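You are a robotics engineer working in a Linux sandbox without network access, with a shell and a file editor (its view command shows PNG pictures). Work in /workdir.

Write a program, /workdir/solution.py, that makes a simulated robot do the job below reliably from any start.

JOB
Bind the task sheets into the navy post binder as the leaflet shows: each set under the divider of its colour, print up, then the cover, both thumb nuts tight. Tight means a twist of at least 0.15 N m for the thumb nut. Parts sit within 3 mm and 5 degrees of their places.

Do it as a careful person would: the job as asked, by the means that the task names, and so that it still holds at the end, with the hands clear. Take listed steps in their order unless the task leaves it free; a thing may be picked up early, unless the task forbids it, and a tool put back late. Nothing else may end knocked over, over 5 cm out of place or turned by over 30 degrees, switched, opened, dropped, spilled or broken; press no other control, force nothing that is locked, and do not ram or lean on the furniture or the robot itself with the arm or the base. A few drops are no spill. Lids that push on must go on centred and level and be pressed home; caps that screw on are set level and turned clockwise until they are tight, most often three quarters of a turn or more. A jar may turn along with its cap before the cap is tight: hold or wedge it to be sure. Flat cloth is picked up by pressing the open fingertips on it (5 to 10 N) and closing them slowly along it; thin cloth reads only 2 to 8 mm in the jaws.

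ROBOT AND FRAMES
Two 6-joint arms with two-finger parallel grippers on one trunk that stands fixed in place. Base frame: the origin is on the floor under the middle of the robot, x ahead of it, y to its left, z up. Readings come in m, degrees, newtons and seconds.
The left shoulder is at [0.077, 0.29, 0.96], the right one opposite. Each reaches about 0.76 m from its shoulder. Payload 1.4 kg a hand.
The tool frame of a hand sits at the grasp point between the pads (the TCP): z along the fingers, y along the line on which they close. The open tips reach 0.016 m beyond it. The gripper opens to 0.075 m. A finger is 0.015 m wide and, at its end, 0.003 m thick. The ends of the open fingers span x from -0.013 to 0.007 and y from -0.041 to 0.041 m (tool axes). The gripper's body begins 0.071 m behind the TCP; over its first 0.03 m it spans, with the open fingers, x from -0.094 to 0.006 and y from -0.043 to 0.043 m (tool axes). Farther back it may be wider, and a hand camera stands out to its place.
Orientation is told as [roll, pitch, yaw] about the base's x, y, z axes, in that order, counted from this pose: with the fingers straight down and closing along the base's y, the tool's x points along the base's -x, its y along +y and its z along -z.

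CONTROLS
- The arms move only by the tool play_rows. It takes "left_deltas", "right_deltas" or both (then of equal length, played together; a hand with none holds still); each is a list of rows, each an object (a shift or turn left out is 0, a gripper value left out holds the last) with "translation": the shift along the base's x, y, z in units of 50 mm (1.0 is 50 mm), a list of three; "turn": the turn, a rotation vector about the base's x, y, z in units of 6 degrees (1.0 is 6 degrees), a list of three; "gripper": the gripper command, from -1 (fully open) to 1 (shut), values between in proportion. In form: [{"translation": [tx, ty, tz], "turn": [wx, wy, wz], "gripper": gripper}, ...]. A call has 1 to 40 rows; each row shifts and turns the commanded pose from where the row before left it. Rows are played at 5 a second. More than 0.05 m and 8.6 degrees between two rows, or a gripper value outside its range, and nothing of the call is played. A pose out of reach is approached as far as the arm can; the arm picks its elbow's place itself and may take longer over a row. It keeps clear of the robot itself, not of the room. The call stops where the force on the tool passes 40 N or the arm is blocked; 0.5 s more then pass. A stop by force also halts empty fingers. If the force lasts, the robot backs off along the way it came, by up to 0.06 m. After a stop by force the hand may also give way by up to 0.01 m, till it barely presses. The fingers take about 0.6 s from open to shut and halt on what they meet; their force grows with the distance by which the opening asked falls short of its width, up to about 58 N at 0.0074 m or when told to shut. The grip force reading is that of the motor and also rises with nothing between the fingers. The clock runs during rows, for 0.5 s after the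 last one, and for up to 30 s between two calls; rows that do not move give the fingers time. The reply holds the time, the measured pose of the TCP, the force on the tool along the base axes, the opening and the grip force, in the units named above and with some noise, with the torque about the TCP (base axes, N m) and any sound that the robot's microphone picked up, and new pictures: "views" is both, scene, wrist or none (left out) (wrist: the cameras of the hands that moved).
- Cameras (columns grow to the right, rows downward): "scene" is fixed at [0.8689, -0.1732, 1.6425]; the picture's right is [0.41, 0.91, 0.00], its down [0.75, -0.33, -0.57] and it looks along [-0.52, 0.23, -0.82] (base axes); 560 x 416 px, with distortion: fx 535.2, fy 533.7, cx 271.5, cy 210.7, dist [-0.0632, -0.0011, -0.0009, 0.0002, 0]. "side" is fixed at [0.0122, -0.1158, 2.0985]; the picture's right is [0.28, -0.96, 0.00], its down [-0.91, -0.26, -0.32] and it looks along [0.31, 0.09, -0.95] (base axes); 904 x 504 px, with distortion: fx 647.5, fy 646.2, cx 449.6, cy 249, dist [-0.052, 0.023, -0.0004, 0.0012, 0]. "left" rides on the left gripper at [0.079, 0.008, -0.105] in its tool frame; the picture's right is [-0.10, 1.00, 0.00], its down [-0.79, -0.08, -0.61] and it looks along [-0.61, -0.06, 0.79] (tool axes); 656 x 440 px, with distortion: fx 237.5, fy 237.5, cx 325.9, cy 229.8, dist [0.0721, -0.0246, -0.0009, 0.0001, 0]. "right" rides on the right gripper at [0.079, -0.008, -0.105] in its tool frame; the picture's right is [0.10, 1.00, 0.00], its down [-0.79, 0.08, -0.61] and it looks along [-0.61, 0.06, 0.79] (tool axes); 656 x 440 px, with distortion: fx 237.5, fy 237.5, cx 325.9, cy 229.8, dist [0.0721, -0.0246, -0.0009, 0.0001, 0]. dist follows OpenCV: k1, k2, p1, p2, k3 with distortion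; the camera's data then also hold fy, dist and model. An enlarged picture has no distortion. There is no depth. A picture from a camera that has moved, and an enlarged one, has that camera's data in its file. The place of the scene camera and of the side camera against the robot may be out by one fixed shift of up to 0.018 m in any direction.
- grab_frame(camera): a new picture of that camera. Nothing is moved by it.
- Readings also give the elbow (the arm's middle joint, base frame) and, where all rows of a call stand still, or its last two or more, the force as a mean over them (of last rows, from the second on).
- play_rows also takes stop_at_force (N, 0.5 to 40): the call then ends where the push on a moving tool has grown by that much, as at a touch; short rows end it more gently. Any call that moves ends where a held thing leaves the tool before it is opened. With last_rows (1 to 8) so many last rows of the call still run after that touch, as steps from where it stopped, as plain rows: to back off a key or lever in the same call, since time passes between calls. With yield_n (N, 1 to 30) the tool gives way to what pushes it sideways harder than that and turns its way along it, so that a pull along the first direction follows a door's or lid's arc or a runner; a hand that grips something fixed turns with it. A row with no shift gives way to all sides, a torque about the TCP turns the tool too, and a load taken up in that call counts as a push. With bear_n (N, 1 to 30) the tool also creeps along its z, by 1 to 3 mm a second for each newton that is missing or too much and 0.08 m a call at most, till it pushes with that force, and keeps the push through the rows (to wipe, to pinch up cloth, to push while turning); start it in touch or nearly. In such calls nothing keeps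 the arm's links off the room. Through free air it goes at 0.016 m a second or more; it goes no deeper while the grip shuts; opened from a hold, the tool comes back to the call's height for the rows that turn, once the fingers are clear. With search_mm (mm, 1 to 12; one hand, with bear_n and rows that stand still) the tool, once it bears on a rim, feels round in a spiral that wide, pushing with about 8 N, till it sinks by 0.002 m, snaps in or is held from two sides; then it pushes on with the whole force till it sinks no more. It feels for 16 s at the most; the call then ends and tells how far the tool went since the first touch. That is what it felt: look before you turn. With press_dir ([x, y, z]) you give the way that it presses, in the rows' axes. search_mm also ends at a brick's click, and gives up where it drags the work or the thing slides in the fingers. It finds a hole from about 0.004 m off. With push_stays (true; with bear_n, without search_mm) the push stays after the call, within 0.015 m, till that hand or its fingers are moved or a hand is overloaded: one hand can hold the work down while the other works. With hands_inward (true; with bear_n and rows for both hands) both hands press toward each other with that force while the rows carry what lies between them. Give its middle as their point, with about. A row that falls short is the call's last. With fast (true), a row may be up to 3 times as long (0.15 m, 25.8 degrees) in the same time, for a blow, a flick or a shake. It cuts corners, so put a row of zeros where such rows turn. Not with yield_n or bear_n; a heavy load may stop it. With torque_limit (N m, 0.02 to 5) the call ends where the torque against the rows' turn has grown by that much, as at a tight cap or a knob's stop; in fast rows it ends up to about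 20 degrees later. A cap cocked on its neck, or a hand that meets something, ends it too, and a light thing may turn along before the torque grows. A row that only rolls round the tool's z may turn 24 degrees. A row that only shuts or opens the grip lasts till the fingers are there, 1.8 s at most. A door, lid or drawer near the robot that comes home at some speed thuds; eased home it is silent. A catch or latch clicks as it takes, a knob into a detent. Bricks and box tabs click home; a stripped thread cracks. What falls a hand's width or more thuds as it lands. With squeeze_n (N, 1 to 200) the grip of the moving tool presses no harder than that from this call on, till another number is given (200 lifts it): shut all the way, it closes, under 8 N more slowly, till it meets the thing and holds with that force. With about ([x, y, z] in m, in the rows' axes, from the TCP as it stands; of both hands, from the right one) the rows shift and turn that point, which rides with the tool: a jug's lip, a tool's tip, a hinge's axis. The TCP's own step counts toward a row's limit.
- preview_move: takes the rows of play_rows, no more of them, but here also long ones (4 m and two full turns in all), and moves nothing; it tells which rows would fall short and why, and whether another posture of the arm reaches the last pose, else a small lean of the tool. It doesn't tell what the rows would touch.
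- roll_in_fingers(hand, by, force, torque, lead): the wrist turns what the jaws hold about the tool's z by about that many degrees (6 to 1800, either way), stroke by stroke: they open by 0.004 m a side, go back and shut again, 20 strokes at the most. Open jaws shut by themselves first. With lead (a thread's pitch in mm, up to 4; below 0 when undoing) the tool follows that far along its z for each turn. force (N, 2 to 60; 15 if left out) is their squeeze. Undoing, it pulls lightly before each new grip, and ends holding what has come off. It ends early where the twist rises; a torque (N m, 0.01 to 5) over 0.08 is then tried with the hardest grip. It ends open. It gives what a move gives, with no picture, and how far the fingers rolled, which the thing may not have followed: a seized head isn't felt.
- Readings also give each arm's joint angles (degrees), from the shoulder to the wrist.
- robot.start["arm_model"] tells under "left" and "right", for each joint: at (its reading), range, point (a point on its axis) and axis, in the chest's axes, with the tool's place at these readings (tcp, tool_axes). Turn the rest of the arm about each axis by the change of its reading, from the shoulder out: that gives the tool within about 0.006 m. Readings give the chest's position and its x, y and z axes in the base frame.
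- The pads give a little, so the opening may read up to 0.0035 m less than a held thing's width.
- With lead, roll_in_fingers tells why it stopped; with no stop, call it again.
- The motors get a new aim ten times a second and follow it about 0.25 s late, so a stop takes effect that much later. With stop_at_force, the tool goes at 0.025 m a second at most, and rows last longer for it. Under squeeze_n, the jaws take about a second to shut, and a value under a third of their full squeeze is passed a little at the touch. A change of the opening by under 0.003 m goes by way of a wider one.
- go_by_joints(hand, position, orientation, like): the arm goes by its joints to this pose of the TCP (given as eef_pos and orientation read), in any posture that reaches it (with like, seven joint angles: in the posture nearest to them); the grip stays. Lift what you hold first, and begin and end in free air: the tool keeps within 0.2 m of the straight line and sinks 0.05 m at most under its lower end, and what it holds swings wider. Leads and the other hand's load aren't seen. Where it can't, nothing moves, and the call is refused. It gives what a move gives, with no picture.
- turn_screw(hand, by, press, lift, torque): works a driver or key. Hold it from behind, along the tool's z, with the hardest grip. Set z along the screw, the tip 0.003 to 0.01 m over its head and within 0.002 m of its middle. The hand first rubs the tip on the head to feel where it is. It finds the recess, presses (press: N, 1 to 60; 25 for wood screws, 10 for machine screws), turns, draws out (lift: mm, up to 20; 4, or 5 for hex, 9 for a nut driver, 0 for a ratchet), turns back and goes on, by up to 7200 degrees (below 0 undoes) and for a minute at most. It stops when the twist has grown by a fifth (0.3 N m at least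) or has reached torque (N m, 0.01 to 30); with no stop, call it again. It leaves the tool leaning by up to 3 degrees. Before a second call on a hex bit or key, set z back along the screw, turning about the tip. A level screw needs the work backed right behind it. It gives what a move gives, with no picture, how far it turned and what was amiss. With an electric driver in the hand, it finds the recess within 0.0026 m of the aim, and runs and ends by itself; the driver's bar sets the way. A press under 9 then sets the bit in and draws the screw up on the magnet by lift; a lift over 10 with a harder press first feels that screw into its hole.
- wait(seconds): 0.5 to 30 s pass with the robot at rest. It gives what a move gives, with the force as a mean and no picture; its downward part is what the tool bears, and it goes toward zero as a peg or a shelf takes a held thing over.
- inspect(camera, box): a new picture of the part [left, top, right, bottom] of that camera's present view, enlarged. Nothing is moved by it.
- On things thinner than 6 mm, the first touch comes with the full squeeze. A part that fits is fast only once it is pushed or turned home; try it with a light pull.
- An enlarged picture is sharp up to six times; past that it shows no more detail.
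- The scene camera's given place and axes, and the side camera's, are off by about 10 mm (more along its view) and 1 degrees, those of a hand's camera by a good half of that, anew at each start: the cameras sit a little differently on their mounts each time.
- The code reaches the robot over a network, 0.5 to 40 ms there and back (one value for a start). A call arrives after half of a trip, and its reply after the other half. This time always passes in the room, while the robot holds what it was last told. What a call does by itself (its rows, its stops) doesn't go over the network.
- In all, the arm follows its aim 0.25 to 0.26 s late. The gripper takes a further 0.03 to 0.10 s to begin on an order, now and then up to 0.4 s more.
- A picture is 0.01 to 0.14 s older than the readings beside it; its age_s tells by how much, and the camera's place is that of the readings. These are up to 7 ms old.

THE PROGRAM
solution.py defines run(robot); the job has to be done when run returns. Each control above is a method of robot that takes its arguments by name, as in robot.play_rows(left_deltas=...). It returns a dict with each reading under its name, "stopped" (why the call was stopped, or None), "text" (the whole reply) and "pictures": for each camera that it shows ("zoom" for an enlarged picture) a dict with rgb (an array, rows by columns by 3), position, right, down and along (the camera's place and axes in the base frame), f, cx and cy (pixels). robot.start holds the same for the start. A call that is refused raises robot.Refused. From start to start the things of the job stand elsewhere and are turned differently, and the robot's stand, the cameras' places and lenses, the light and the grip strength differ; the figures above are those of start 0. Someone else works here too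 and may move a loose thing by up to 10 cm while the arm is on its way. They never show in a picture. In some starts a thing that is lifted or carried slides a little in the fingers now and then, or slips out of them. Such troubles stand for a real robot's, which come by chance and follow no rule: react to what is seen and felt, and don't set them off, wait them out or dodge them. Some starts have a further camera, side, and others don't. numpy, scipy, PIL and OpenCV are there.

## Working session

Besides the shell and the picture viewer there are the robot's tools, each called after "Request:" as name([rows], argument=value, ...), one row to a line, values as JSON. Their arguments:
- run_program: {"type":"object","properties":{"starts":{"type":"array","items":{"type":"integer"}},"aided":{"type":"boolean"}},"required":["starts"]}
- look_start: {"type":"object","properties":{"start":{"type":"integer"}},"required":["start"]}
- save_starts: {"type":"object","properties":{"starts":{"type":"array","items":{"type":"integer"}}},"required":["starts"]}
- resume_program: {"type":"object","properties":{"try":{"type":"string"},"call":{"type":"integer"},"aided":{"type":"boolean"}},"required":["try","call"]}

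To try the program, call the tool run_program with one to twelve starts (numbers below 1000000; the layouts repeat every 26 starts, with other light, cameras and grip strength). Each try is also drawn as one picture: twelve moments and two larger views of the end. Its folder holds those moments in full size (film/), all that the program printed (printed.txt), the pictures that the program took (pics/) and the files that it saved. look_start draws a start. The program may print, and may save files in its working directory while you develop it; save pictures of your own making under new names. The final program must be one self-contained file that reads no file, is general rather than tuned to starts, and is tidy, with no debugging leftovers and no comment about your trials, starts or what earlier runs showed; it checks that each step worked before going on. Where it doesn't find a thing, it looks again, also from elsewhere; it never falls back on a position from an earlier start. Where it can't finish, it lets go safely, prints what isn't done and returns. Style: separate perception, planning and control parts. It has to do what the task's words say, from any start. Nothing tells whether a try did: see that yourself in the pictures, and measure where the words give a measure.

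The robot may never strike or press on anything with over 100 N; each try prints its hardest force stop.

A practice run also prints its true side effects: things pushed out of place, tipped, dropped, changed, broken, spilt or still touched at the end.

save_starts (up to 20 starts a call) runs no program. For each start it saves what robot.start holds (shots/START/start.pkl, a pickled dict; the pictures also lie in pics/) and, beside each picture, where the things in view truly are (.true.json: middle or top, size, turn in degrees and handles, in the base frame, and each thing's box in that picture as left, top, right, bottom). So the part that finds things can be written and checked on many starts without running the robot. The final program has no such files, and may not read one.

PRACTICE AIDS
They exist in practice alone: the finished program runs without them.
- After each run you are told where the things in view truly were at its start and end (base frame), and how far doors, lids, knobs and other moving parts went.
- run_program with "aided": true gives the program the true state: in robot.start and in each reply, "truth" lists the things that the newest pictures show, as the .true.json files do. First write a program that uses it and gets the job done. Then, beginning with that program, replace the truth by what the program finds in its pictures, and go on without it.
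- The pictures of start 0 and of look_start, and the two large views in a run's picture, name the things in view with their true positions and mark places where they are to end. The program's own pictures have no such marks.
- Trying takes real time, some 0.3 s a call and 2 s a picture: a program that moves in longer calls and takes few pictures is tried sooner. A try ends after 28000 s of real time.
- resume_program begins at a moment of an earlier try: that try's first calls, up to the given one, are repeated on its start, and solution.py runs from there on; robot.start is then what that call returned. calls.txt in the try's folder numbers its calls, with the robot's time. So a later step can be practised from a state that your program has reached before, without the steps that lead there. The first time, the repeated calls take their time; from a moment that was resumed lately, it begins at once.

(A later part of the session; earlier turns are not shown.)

```bash
cd /workdir/dev; wc -l src/*.py; cat build.py; cat hook.py; cat src/00_head.py src/10_kin.py src/20_est.py
```

```text
   194 src/00_head.py
   133 src/10_kin.py
   205 src/20_est.py
   319 src/30_vision.py
   140 src/40_search.py
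   195 src/45_eyes.py
   125 src/50_plan.py
   198 src/55_task.py
   118 src/60_ctl.py
   538 src/70_job.py
  2165 total
import glob,sys
src=''.join(open(f).read() for f in sorted(glob.glob('/workdir/dev/src/[0-9]*.py')))
open('/workdir/dev/sol.py','w').write(src.rstrip()+'\n')
tail=''.join(open(f'/workdir/dev/{a}').read() for a in sys.argv[1:] if a!='final')
if len(sys.argv)>1: open('/workdir/solution.py','w').write(src.rstrip()+'\n'+('\n\n'+tail if tail else ''))
# ---- development only ----
import sys, os, pickle, time
sys.path.insert(0, '/workdir/dev')
np.set_printoptions(linewidth=200, suppress=True, precision=2)
def fmt(T): s = to_step(T); return np.r_[s[:3] * 1e3, s[3:] / DEG].round(1)
LOG = dict(n=0, fits=[], truth={})
def overlay(pic, shape, pose, screen):
    im = (255 * (pic.rgb[..., ::-1] / 255.) ** (1 / 1.3)).astype(np.uint8).copy()
    p = Probe(pic, shape, pose, screen, 6)
    if p.count:
        f, s = p.nearest(np.zeros(p.count), 1.2)
        for u, ff, ss in zip(p.pixels, f, s):
            cv2.circle(im, tuple((u * 16).astype(int)), 9, (0, 255, 0) if abs(ff) < 1.2 and ss > 0.06 else (0, 0, 255), -1, cv2.LINE_AA, 4)
    return im
_fit, _measure = fit_shape, Eyes.measure
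def fit_shape(pictures, shape, guess, cov, screen, *a, **k):
    f = _fit(pictures, shape, guess, cov, screen, *a, **k); LOG['last'] = (pictures, shape, guess, cov, screen, f); LOG.setdefault('first', (guess, cov)); return f
def measure(self, hand, name, *a, **k):
    LOG.pop('first', None); before = self.scene.pose(name, hand + ' camera')
    seen = _measure(self, hand, name, *a, **k); pictures, shape, guess, cov, screen, f = LOG['last']; n = LOG['n'] = LOG['n'] + 1
    if VERBOSE or not seen: print(f'  m{n} {hand} {name}: {bool(seen)} {f.share:.2f} {f.count} d', fmt(inverse(before) @ f.pose))
    os.makedirs('m', exist_ok=True)
    cv2.imwrite(f'm/{n}.jpg', np.hstack([np.pad(overlay(p, shape, f.pose, screen), ((0, 80), (0, 0), (0, 0)))[:440] for p in pictures]), [1, 88])
    pickle.dump(dict(hand=hand, name=name, pics=[dict(rgb=p.rgb.astype(np.uint8), f=p.focal[0], fy=p.focal[1], cx=p.centre[0], cy=p.centre[1], dist=p.distortion) for p in pictures], wood=pictures[0].wood,
                     guess=LOG['first'][0], cov=LOG['first'][1], screen=(screen.boxes, screen.centres, screen.radii), pose=f.pose, seen=seen, share=f.share, bound=self.scene.bound, filed=[s.name for s in self.scene.filed],
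                     camera=self.scene.pose(hand + ' camera'), opening=self.belief.opening[hand]), open(f'm/{n}.pkl', 'wb'))
    return seen
Eyes.measure = measure
class Spy:
    def __init__(s, robot): s.robot = robot; s.start = robot.start; s.Refused = robot.Refused; s.n = 0; s.note(robot.start)
    def note(s, r):
        for t in r.get('truth') or []: LOG['truth'].setdefault(t['name'], []).append(t)
    def __getattr__(s, k):
        def call(**a):
            r = getattr(s.robot, k)(**a); s.n += 1; s.note(r)
            if r.get('stopped'): print('  STOP', s.n, k, r['stopped'][:200])
            if 'sound' in r and r['sound']: print('  SOUND', s.n, r['sound'])
            return r
        return call
def true_binder(t): return on_desk(*t['centre'][:2], t['yaw'] * DEG) @ inverse(PLATE_MIDDLE)
def true_sorter(t): return on_desk(*t['centre'][:2], (t['yaw'] + 90) * DEG)
def tr(name): t = LOG['truth'][name][-1]; return t['centre'], t['yaw'], t['tilt']
def snapshot(job, name):
    pickle.dump((job.scene.__dict__ | {'belief': None, 'filed': [s.name for s in job.scene.filed]}, job.belief.__dict__ | {'arms': None}, job.eyes.wood, {h: x.command for h, x in job.hands.items()}, job.eyes.robot.n, {k: v for k, v in job.eyes.robot.start.items()}), open(name + '.snap', 'wb')); print('snap', name, 'call', job.eyes.robot.n)
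def restore(robot, path):
    sc, b, wood, hands, n, start = pickle.load(open(path, 'rb')); now = robot.start; robot.start = start; robot.n = n; job = Job(robot)
    job.belief.__dict__.update({k: v for k, v in b.items() if k != 'arms'}); job.scene.__dict__.update({k: v for k, v in sc.items() if k != 'belief'}); job.scene.filed = [s for s in SHEETS if s.name in sc['filed']]; job.eyes.wood = wood
    for h, c in hands.items(): job.hands[h].command = c
    if 'left_eef_pos' in now: job.belief.take_readings(now)
    return job
def cheat_survey(job):
    T = LOG['truth']; B = job.belief; sc = job.scene
    B.place('binder', true_binder(T['navy post binder'][-1]), lying(.01, .03)); B.place('sorter', true_sorter(T['desk sorter'][-1]), lying(.01, .03))
    for sh in SHEETS: B.place(sh.name, sh.in_sorter, spread((.5 * MM, 1 * MM, 1 * MM), (.1 * DEG, .7 * DEG, .1 * DEG)), 'sorter')
    for i, c in enumerate({tuple(t['centre']) for t in T['thumb nut']}): B.place(f'nut {i}', shift(*c), spread(.003, .1)); sc.nuts.append(f'nut {i}')
    sc.back = T['binder leaflet'][-1]['centre'][0] - 0.0965 if 'binder leaflet' in T else sc.pose('sorter')[0, 3] + .16; sc.front = sc.back - .315
    E = job.eyes
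    for h in HANDS: E.fingers(h); p = E.look(h); E.sorter(h, p); h == 'left' and E.binder(h, p)
    for yaw in (-40, 40): job.look_at(job.left, (sc.pose('binder') @ PLATE_MIDDLE)[:3, 3], yaws=(yaw, yaw / 2, 0)); p = E.look('left', E.round_posts(.02)); E.binder('left', p); E.sorter('left', p[:1])
    E.fingers('left')
    for yaw in (0, 40): job.look_at(job.right, sc.pose('sorter')[:3, 3] + [0, -.05, .1], yaws=(yaw, yaw / 2, 0)); E.sorter('right', E.look('right'))
    E.fingers('right')
    print('binder', fmt(inverse(true_binder(T['navy post binder'][-1])) @ sc.pose('binder')), 'sorter', fmt(inverse(true_sorter(T['desk sorter'][-1])) @ sc.pose('sorter')))
VERBOSE = '1'
def keep(job, hand, pics, tag):
    LOG.setdefault('keep', []).append(dict(tag=tag, hand=hand, camera=job.scene.pose(hand + ' camera'), tool=job.scene.pose(hand), pics=[dict(rgb=p.rgb.astype(np.uint8), f=p.focal[0], fy=p.focal[1], cx=p.centre[0], cy=p.centre[1], dist=p.distortion) for p in pics]))
    pickle.dump(LOG['keep'], open('keep.pkl', 'wb'))
"""Binds the task sheets into the navy post binder.

The left hand turns the binder by one of its posts so that it faces the right arm, then holds
its camera over the posts. The right hand takes each sheet from the sorter, brings its holes
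over the posts under that camera and lowers it. The left hand screws on the thumb nuts.

Parts: the work, geometry, kinematics, estimation, perception, planning, control, the job.
Lengths are in metres, angles in radians, poses are 4 x 4 matrices.
"""
import itertools
from contextlib import suppress
from dataclasses import dataclass

import cv2
import numpy as np
from scipy.ndimage import gaussian_filter1d
from scipy.spatial.transform import Rotation

MM = 1e-3
DEG = np.pi / 180
HANDS = ("left", "right")
OTHER = {"left": "right", "right": "left"}


class Trouble(Exception):
    """A step did not work."""


class Slipped(Trouble):
    """What a hand carried has left its fingers."""


# =============================================================================================
# The work
#
# A sheet's frame lies midway between its holes, in its middle plane: x to the fore edge, y to
# the top of the page, z out of the print. The binder's frame has the same axes and lies on the
# desk between the posts. The sorter's frame lies on the desk under its middle, x along the slots.
# =============================================================================================

DESK_Z = 0.75
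PLATE = (np.array([-0.018, -0.110, 0.0]), np.array([0.152, 0.110, 0.0033]))
POSTS = np.array([[0.0, -0.04, 0.0], [0.0, 0.04, 0.0]])
POST_RADIUS, POST_TOP = 0.0025, 0.0344
THREAD_FOOT, TIP_RADIUS = 0.0254, 0.0015     # the bright end of a post, and its flat top
HOLE_RADIUS = 0.00325
NUT_RADIUS, NUT_HEIGHT = 0.0125, 0.014
NUT_FACE, NUT_HUB, NUT_BORE = 0.0121, 0.0075, 0.00284   # radii
NUT_WHEEL = 0.010                            # the height of the knurled wheel, which stands on the hub
NUT_BOX = (-np.array([NUT_RADIUS, NUT_RADIUS, NUT_HEIGHT / 2]), np.array([NUT_RADIUS, NUT_RADIUS, NUT_HEIGHT / 2]))
SORTER_BASE = (np.array([-0.105, -0.135, 0.0]), np.array([0.105, 0.135, 0.006]))
SORTER_WALLS = (np.array([-0.062, -0.122, 0.0]), np.array([0.062, 0.078, 0.052]))
BEAM = (np.array([-0.2, -0.43, 0.0]), np.array([0.16, 0.43, 0.89]))   # carries the arms
BEAM_SLAB = (np.array([-0.2, -0.43, 0.82]), BEAM[1])
REAR_TOP = 1.02     # the leaflet


@dataclass(frozen=True)
class Sheet:
    name: str
    colour: str
    slot: float             # across the sorter
    thickness: float
    spine: float = -0.012   # x of the two long edges
    fore: float = 0.136
    half_length: float = 0.105
    tab: tuple = ()         # y from, y to

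    @property
    def body(self):
        half = self.thickness / 2
        return (np.array([self.spine, -self.half_length, -half]),
                np.array([self.fore, self.half_length, half]))

    @property
    def boxes(self):
        if not self.tab:
            return [self.body]
        half = self.thickness / 2
        return [self.body, (np.array([self.fore, self.tab[0], -half]),
                            np.array([self.fore + 0.014, self.tab[1], half]))]

    @property
    def in_sorter(self):
        """Its pose in the sorter: spine down, print to the left."""
        axes = np.array([[0.0, 1.0, 0.0], [0.0, 0.0, 1.0], [1.0, 0.0, 0.0]])
        return frame(axes, [0.0, self.slot, SORTER_BASE[1][2] - self.spine])


# In the order of the leaflet, from the bottom up.
SHEETS = (
    Sheet("yellow task sheet set", "pale yellow", -0.0230, 0.0045),
    Sheet("yellow divider", "yellow", -0.1150, 0.002, tab=(-0.10, -0.04)),
    Sheet("pink task sheet set", "pale pink", -0.0850, 0.0045),
    Sheet("pink divider", "pink", 0.0710, 0.002, tab=(-0.03, 0.03)),
    Sheet("blue task sheet set", "pale blue", 0.0390, 0.0045),
    Sheet("blue divider", "blue", -0.0530, 0.002, tab=(0.04, 0.10)),
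    Sheet("navy binder cover", "navy", 0.0080, 0.003, spine=-0.018, fore=0.152, half_length=0.110),
)


def stack_top(count):
    """Height over the desk of the binder with so many sheets in it."""
    return PLATE[1][2] + sum(sheet.thickness for sheet in SHEETS[:count])


def bound_pose(index):
    """Pose of a bound sheet in the binder's frame."""
    return shift(0, 0, stack_top(index) + SHEETS[index].thickness / 2)


# =============================================================================================
# Geometry
# =============================================================================================

def frame(axes=None, origin=(0.0, 0.0, 0.0)):
    pose = np.eye(4)
    if axes is not None:
        pose[:3, :3] = axes
    pose[:3, 3] = origin
    return pose


def shift(x, y, z):
    return frame(None, (x, y, z))


def turn(x, y, z):
    """The turn given by a rotation vector."""
    return frame(cv2.Rodrigues(np.array([x, y, z], float))[0])


def on_desk(x, y, yaw):
    return shift(x, y, DESK_Z) @ turn(0, 0, yaw)


def inverse(pose):
    return frame(pose[:3, :3].T, -pose[:3, :3].T @ pose[:3, 3])


def to_pose(step):
    """A shift and a rotation vector, six numbers, as a pose."""
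    return shift(*step[:3]) @ turn(*step[3:])


def to_step(pose):
    return np.r_[pose[:3, 3], Rotation.from_matrix(pose[:3, :3]).as_rotvec()]


def move(pose, points):
    return np.asarray(points) @ pose[:3, :3].T + pose[:3, 3]


def yaw_of(pose):
    return np.arctan2(pose[1, 0], pose[0, 0])


def wrap(angle):
    return (angle + np.pi) % (2 * np.pi) - np.pi


def unit(vectors):
    return vectors / np.maximum(np.linalg.norm(vectors, axis=-1, keepdims=True), 1e-12)


def corners(box):
    return np.array(list(itertools.product(*zip(*box))))


def box_distance(points, pose, box):
    """Distance of points from a box, below zero inside it."""
    local = move(inverse(pose), points)
    beyond = np.maximum(box[0] - local, local - box[1])
    return np.linalg.norm(np.maximum(beyond, 0), axis=-1) + np.minimum(beyond.max(-1), 0)


def between(start, end, share):
    """A pose on the straight way from one to another."""
    twist = Rotation.from_matrix(end[:3, :3] @ start[:3, :3].T).as_rotvec()
    return frame(turn(*share * twist)[:3, :3] @ start[:3, :3], start[:3, 3] + share * (end[:3, 3] - start[:3, 3]))


def grid(*axes):
    return np.stack(np.meshgrid(*axes, indexing="ij"), -1).reshape(-1, len(axes))


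PLATE_MIDDLE = shift(*(PLATE[0] + PLATE[1]) / 2 * [1, 1, 0])


def spread(shift_sigma, turn_sigma):
    """Six standard deviations of a pose, each triple given whole or as one number."""
    return np.r_[np.broadcast_to(shift_sigma, 3), np.broadcast_to(turn_sigma, 3)]


# =============================================================================================
# Kinematics
# =============================================================================================

FINGERS_DOWN = frame(np.diag([-1.0, 1.0, -1.0]))
MOVING_JOINTS = [0, 1, 3, 4, 5, 6]
FULL_OPENING = 0.075
TIP_Z = 0.016           # the fingertips, along the tool's z
ROLL_AXIS_X = -0.044    # the last joint's axis, along the tool's x
WRIST_Z = -0.185        # where the last two axes meet, along the tool's z
LINK_MASSES = np.array([1.4, 1.0, 0.45, 0.4, 0.7])
JOINT_GIVE = np.array([0.0, 0.055, 0.055, 0.6, 0.9, 0.0]) * DEG   # per N m


def read_pose(reply, hand):
    axes = Rotation.from_euler("xyz", reply[f"{hand}_orientation"], degrees=True).as_matrix()
    return frame(axes, reply[f"{hand}_eef_pos"]) @ FINGERS_DOWN


def read_joints(reply, hand):
    return np.array(reply[f"{hand}_joint angles"])[MOVING_JOINTS] * DEG


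class Arm:
    """The chain of one arm, as robot.start describes it."""

    def __init__(self, start, hand):
        model = start["arm_model"][hand]
        chest = frame(Rotation.from_matrix(np.array(start["chest axes"]).T).as_matrix(), start["chest position"])
        self.zero = np.array(model["at"])[MOVING_JOINTS] * DEG
        self.limits = np.array(model["range"])[MOVING_JOINTS] * DEG
        self.points = move(chest, np.array(model["point"])[MOVING_JOINTS])
        self.axes = unit(np.array(model["axis"])[MOVING_JOINTS]) @ chest[:3, :3].T
        self.tool = chest @ frame(Rotation.from_matrix(np.array(model["tool_axes"]).T).as_matrix(), model["tcp"])
        self.cross = np.array([np.cross(np.eye(3), axis) for axis in self.axes])

    def chain(self, joints):
        """Tool poses, joint points and joint axes for one set of joint angles or many."""
        angle = (np.asarray(joints) - self.zero)[..., None, None]
        steps = np.zeros(angle.shape[:-2] + (4, 4))
        turns = np.eye(3) + np.sin(angle) * self.cross + (1 - np.cos(angle)) * (self.cross @ self.cross)
        steps[..., :3, :3] = turns
        steps[..., :3, 3] = self.points - (turns @ self.points[..., None])[..., 0]
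        steps[..., 3, 3] = 1
        for i in range(1, 6):
            steps[..., i, :, :] = steps[..., i - 1, :, :] @ steps[..., i, :, :]
        points = (steps[..., :3, :3] @ self.points[..., None])[..., 0] + steps[..., :3, 3]
        axes = (steps[..., :3, :3] @ self.axes[..., None])[..., 0]
        return steps[..., 5, :, :] @ self.tool, points, axes

    def forward(self, joints):
        return self.chain(joints)[0]

    def sag(self, joints):
        """How far the arm's weight bends the joints beyond what the motors read."""
        tool, points, axes = self.chain(joints)
        centres = np.array([(points[1] + points[2]) / 2, (points[2] + points[3]) / 2, points[4], points[5],
                            move(tool, [ROLL_AXIS_X, 0, -0.11])])
        lever = centres[None] - points[:, None]
        torque = 9.81 * LINK_MASSES * (lever[..., 0] * axes[:, 1:2] - lever[..., 1] * axes[:, 0:1])
        return JOINT_GIVE * np.triu(torque, -1).sum(1)

    def slack(self, joints, margin):
        """The least distance of a joint from its limits, less a margin."""
        return (np.minimum(joints - self.limits[:, 0], self.limits[:, 1] - joints) - margin).min(-1)

    def solve(self, pose, near=None):
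        """Joint angles for a tool pose, elbow up, or None if it is too far. Limits are not checked."""
        joints = self._first_guess(pose) if near is None else np.array(near, float)
        for _ in range(25):
            tool, points, axes = self.chain(joints)
            twist = cv2.Rodrigues(pose[:3, :3] @ tool[:3, :3].T)[0].ravel()
            error = np.r_[pose[:3, 3] - tool[:3, 3], 0.2 * twist]
            if np.linalg.norm(error) < 2e-5:
                return joints
            jacobian = np.vstack([np.cross(axes, tool[:3, 3] - points).T, 0.2 * axes.T])
            step = np.linalg.solve(jacobian.T @ jacobian + 1e-5 * np.eye(6), jacobian.T @ error)
            joints = joints + step * min(1.0, 0.4 / np.abs(step).max())
        return None

    def _first_guess(self, pose):
        """Face the wrist point, then set the three wrist joints one after the other."""
        def angle(a, b, axis):
            return np.arctan2(np.cross(a, b) @ axis, a @ b - (a @ axis) * (b @ axis))

        wrist = [ROLL_AXIS_X, 0, WRIST_Z]
        joints = np.r_[self.zero[0], np.array([50, 90, 0, 90, 0]) * DEG]
        joints[0] += angle(move(self.tool, wrist) - self.points[0], move(pose, wrist) - self.points[0], self.axes[0])
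        for joint, column in ((3, 2), (4, 2), (5, 0)):
            tool, _, axes = self.chain(joints)
            joints[joint] += angle(tool[:3, column], pose[:3, column], axes[joint])
        return joints


def hand_balls(opening):
    """Balls (x, y, z, radius) that cover the gripper, in the tool's frame; the camera is apart."""
    balls = [(ROLL_AXIS_X, 0, z, 0.031) for z in (-0.115, -0.14, -0.165, -0.19)]
    balls += [(x, y, -0.086, 0.015) for x in (-0.082, -0.057, -0.032, -0.007) for y in (-0.031, 0, 0.031)]
    for side in (-1, 1):
        for z, thickness, width in ((0.013, 0.004, 0.010), (0.005, 0.006, 0.016), (-0.005, 0.010, 0.022),
                                    (-0.017, 0.015, 0.028), (-0.032, 0.021, 0.038), (-0.048, 0.028, 0.055),
                                    (-0.062, 0.032, 0.085)):
            radius = thickness / 2
            for x in np.linspace(0.005 - radius, min(0.005 - radius, 0.005 - width + radius), 3):
                balls.append((x, side * (opening / 2 + radius), z, radius))
    return np.array(balls)


CAMERA_BALLS = np.array([(0.086, 0, -0.114, 0.022), (0.05, 0, -0.125, 0.012), (0.015, 0, -0.135, 0.012)])


def sheet_balls(box, pose):
    points = grid(np.linspace(box[0][0], box[1][0], 8), np.linspace(box[0][1], box[1][1], 10), [0.0])
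    return np.c_[move(pose, points), np.full(len(points), 3 * MM)]


def arm_balls(arm, joints, opening, load=None, camera=True):
    """Centres and radii of balls that cover an arm, and a load given in its tool's frame."""
    tool, points, axes = arm.chain(joints)
    local = np.vstack([hand_balls(opening)] + [CAMERA_BALLS] * camera + ([] if load is None else [load]))
    centres = local[:, :3] @ np.swapaxes(tool[..., :3, :3], -1, -2) + tool[..., None, :3, 3]
    shoulder, elbow, wrist, motor = (points[..., i, :] for i in (1, 2, 3, 4))
    along = unit(wrist - elbow)
    bend = elbow + 0.06 * np.cross(along, axes[..., 2, :])
    links = [(shoulder + (elbow - shoulder) * s, 0.04) for s in (0.25, 0.45, 0.65, 0.85)]
    links += [(elbow, 0.05), (bend, 0.045), (wrist, 0.042), ((wrist + motor) / 2, 0.035)]
    links += [(bend + (wrist - bend) * s, 0.034) for s in (0.2, 0.36, 0.52, 0.68, 0.84)]
    joint = tool[..., :3, :3] @ np.array([ROLL_AXIS_X, 0, WRIST_Z]) + tool[..., :3, 3]
    links += [(joint + unit(motor - joint) * 0.055, 0.042)]
    return (np.concatenate([np.stack([c for c, _ in links], -2), centres], -2),
            np.r_[[r for _, r in links], local[:, 3]])


# =============================================================================================
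# Estimation
# =============================================================================================

ON_DESK = spread((0.0, 0.0, 0.2 * MM), (0.1 * DEG, 0.1 * DEG, 0.0))
IN_SLOT = spread((0.5 * MM, 1 * MM, 1 * MM), (0.1 * DEG, 0.7 * DEG, 0.1 * DEG))
MOUNT_ERROR = spread((3.7 * MM, 3.7 * MM, 7 * MM), 0.4 * DEG)
STAND_ERROR = spread(12 * MM, 0.8 * DEG)
JOINT_OFFSET = np.array([1.3, 1.0, 1.2, 2.2, 2.2, 2.2]) * DEG
JOINT_PLAY = np.array([0.2, 0.2, 0.25, 0.4, 0.4, 0.4]) * DEG


def lying(shift_sigma, yaw_sigma):
    """Standard deviations of the pose of a thing that lies on the desk."""
    return ON_DESK + spread((shift_sigma, shift_sigma, 0), (0, 0, yaw_sigma))


class Belief:
    """Where the hands, their cameras and the things truly are: one Kalman filter.

    Each arm has fixed joint offsets and a play that changes as it moves. Cameras and things are
    frames that hang on a hand, on another thing or on the base, each with six unknowns.
    """

    def __init__(self, start):
        self.arms = {hand: Arm(start, hand) for hand in HANDS}
        self.joints, self.sag, self.opening, self.blocks, self.frames = {}, {}, {}, {}, {}
        self.state, self.covariance = np.zeros(0), np.zeros((0, 0))
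        for hand in HANDS:
            self._reset(f"{hand} offset", JOINT_OFFSET)
            self._reset(f"{hand} play", JOINT_PLAY)
        for camera, seen in start["pictures"].items():
            pose = frame(Rotation.from_matrix(np.c_[seen["right"], seen["down"], seen["along"]]).as_matrix(),
                         seen["position"])
            if camera in HANDS:
                self.place(f"{camera} camera", inverse(read_pose(start, camera)) @ pose, MOUNT_ERROR, camera)
            else:
                self.place(f"{camera} camera", pose, STAND_ERROR)
        self.take_readings(start)

    def _reset(self, name, sigmas):
        if name not in self.blocks:
            self.blocks[name] = slice(len(self.state), len(self.state) + 6)
            self.state, self.covariance = np.pad(self.state, (0, 6)), np.pad(self.covariance, (0, 6))
        block = self.blocks[name]
        self.state[block] = self.covariance[block, :] = self.covariance[:, block] = 0
        self.loosen(name, sigmas)

    def loosen(self, name, sigmas):
        block = self.blocks[name]
        self.covariance[block, block] += np.diag(np.square(sigmas))

    def place(self, name, pose, sigmas, parent=None):
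        """Start a frame afresh, at a pose relative to its parent."""
        self._reset(name, sigmas)
        self.frames[name] = parent, pose

    def hang(self, name, parent, sigmas):
        """Make a frame ride on another parent from now on, where it stands."""
        self.place(name, self.pose(name, parent), sigmas, parent)

    def take_readings(self, reply):
        for hand, arm in self.arms.items():
            self.opening[hand] = reply[f"{hand}_opening"]
            joints = arm.solve(read_pose(reply, hand), read_joints(reply, hand))
            joints = read_joints(reply, hand) if joints is None else joints
            travel = np.abs(joints - self.joints.get(hand, joints + np.pi)).max()
            if travel < 0.08 * DEG:
                continue
            self.joints[hand], self.sag[hand] = joints, arm.sag(joints)
            kept = np.exp(-0.02 - travel / (25 * DEG))
            block = self.blocks[f"{hand} play"]
            self.state[block] *= kept
            self.covariance[block, :] *= kept
            self.covariance[:, block] *= kept
            self.loosen(f"{hand} play", JOINT_PLAY * np.sqrt(1 - kept ** 2))

    def true_joints(self, hand, state=None):
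        state = self.state if state is None else state
        return (self.joints[hand] + self.sag[hand]
                + state[self.blocks[f"{hand} offset"]] + state[self.blocks[f"{hand} play"]])

    def motor_joints(self, hand, true_joints):
        """What the motors have to read for the joints to truly stand so."""
        error = self.state[self.blocks[f"{hand} offset"]] + self.state[self.blocks[f"{hand} play"]]
        return true_joints - error - self.arms[hand].sag(true_joints - error)

    def pose(self, name, within=None, state=None):
        """The pose of a hand's tool, a camera or a thing, in the base frame or within another."""
        state = self.state if state is None else state
        if name in self.arms:
            pose = self.arms[name].forward(self.true_joints(name, state))
        else:
            parent, pose = self.frames[name]
            pose = pose @ to_pose(state[self.blocks[name]])
            if parent:
                pose = self.pose(parent, None, state) @ pose
        return inverse(self.pose(within, None, state)) @ pose if within else pose

    def _lineage(self, name):
        if name in self.arms:
            return {f"{name} offset", f"{name} play"}
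        return {name} | self._lineage(self.frames[name][0]) if name else set()

    def _jacobian(self, name, within, state):
        back = inverse(self.pose(name, within, state))
        jacobian = np.zeros((6, len(state)))
        for block in self._lineage(name) ^ self._lineage(within):
            for i in range(self.blocks[block].start, self.blocks[block].stop):
                nudged = state.copy()
                nudged[i] += 1e-5
                change = back @ self.pose(name, within, nudged)
                jacobian[:, i] = np.r_[change[:3, 3], change[2, 1], change[0, 2], change[1, 0]] / 1e-5
        return jacobian

    def doubt(self, name, within=None):
        """Covariance of pose(name, within), in the axes of the named frame."""
        jacobian = self._jacobian(name, within, self.state)
        return jacobian @ self.covariance @ jacobian.T

    def observe(self, name, within, pose, information):
        """Take in a measured relative pose, with its information matrix."""
        floor = np.diag(spread(0.1 * MM, 0.04 * DEG) ** 2)
        information = information @ np.linalg.inv(np.eye(6) + floor @ information)
        values, vectors = np.linalg.eigh((information + information.T) / 2)
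        root = np.sqrt(np.maximum(values, 0))[:, None] * vectors.T
        state = self.state
        for _ in range(3):
            jacobian = root @ self._jacobian(name, within, state)
            miss = root @ to_step(inverse(self.pose(name, within, state)) @ pose) + jacobian @ (state - self.state)
            gain = self.covariance @ jacobian.T @ np.linalg.inv(jacobian @ self.covariance @ jacobian.T + np.eye(6))
            state = self.state + gain @ miss
        self.state = state
        self.covariance -= gain @ jacobian @ self.covariance
        self.covariance = (self.covariance + self.covariance.T) / 2


class Scene:
    """The belief, the state of the job and the solids that follow from both."""

    def __init__(self, start):
        self.belief = Belief(start)
        self.filed = list(SHEETS)            # sheets in the sorter
        self.bound = 0                       # sheets in the binder
        self.nuts = []                       # names of the nuts found
        self.screwed = {}                    # for the index of a post, the nut that is on it
        self.held = dict.fromkeys(HANDS)     # name of what each hand carries
        self.front, self.back = 0.2, 0.5     # x of the desk's near edge and of the things at its rear

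    def pose(self, name, within=None):
        return self.belief.pose(name, within)

    def knows(self, name):
        return name in self.belief.frames

    def loose_nuts(self):
        return [name for name in self.nuts if name not in self.screwed.values()]

    def support(self, point):
        """The height of the level surface under a point."""
        for name in ("binder", "sorter"):
            if self.knows(name):
                low, high = self.boxes(name)[0]
                local = move(inverse(self.pose(name)), point)
                if ((low < local) & (local < high))[:2].all():
                    return DESK_Z + high[2]
        return DESK_Z

    def boxes(self, name):
        """The boxes that make up a thing, in its own frame."""
        if name == "sorter":
            return [SORTER_BASE, SORTER_WALLS]
        if name == "binder":
            post = (np.array([-POST_RADIUS, -POST_RADIUS, 0]), np.array([POST_RADIUS, POST_RADIUS, POST_TOP]))
            return [(PLATE[0], np.r_[PLATE[1][:2], stack_top(self.bound)])] + [post + at for at in POSTS]
        if name in self.nuts:
            return [NUT_BOX]
        return next(sheet for sheet in SHEETS if sheet.name == name).boxes

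    def solids(self, without=()):
        """Poses and boxes of the furniture and of the things that no hand carries."""
        room = {"desk": (np.array([0.1, -1, 0]), np.array([1.5, 1.5, DESK_Z])), "beam": BEAM,
                "rear": (np.array([self.back, -1, 0]), np.array([1.5, 1.5, REAR_TOP]))}
        if not self.knows("sorter"):
            room["unseen"] = (np.array([0.25, -0.4, 0]), np.array([1.5, 0.3, 0.93]))
        names = ["sorter", "binder"] + [sheet.name for sheet in self.filed] + self.nuts
        names = [name for name in names if self.knows(name) and name not in (*without, *self.held.values())]
        return ([(np.eye(4), box) for name, box in room.items() if name not in without]
                + [(self.pose(name), box) for name in names for box in self.boxes(name)])

    def load(self, hand):
        """Balls that cover what a hand carries, in its tool's frame."""
        name = self.held[hand]
        if name is None:
            return None
        if name in self.nuts:
            return np.array([np.r_[self.pose(name, hand)[:3, 3], NUT_RADIUS]])
        return sheet_balls(self.boxes(name)[0], self.pose(name, hand))

    def balls(self, hand, camera=True, load=True):
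        belief = self.belief
        return arm_balls(belief.arms[hand], belief.true_joints(hand), belief.opening[hand],
                         self.load(hand) if load else None, camera)
```

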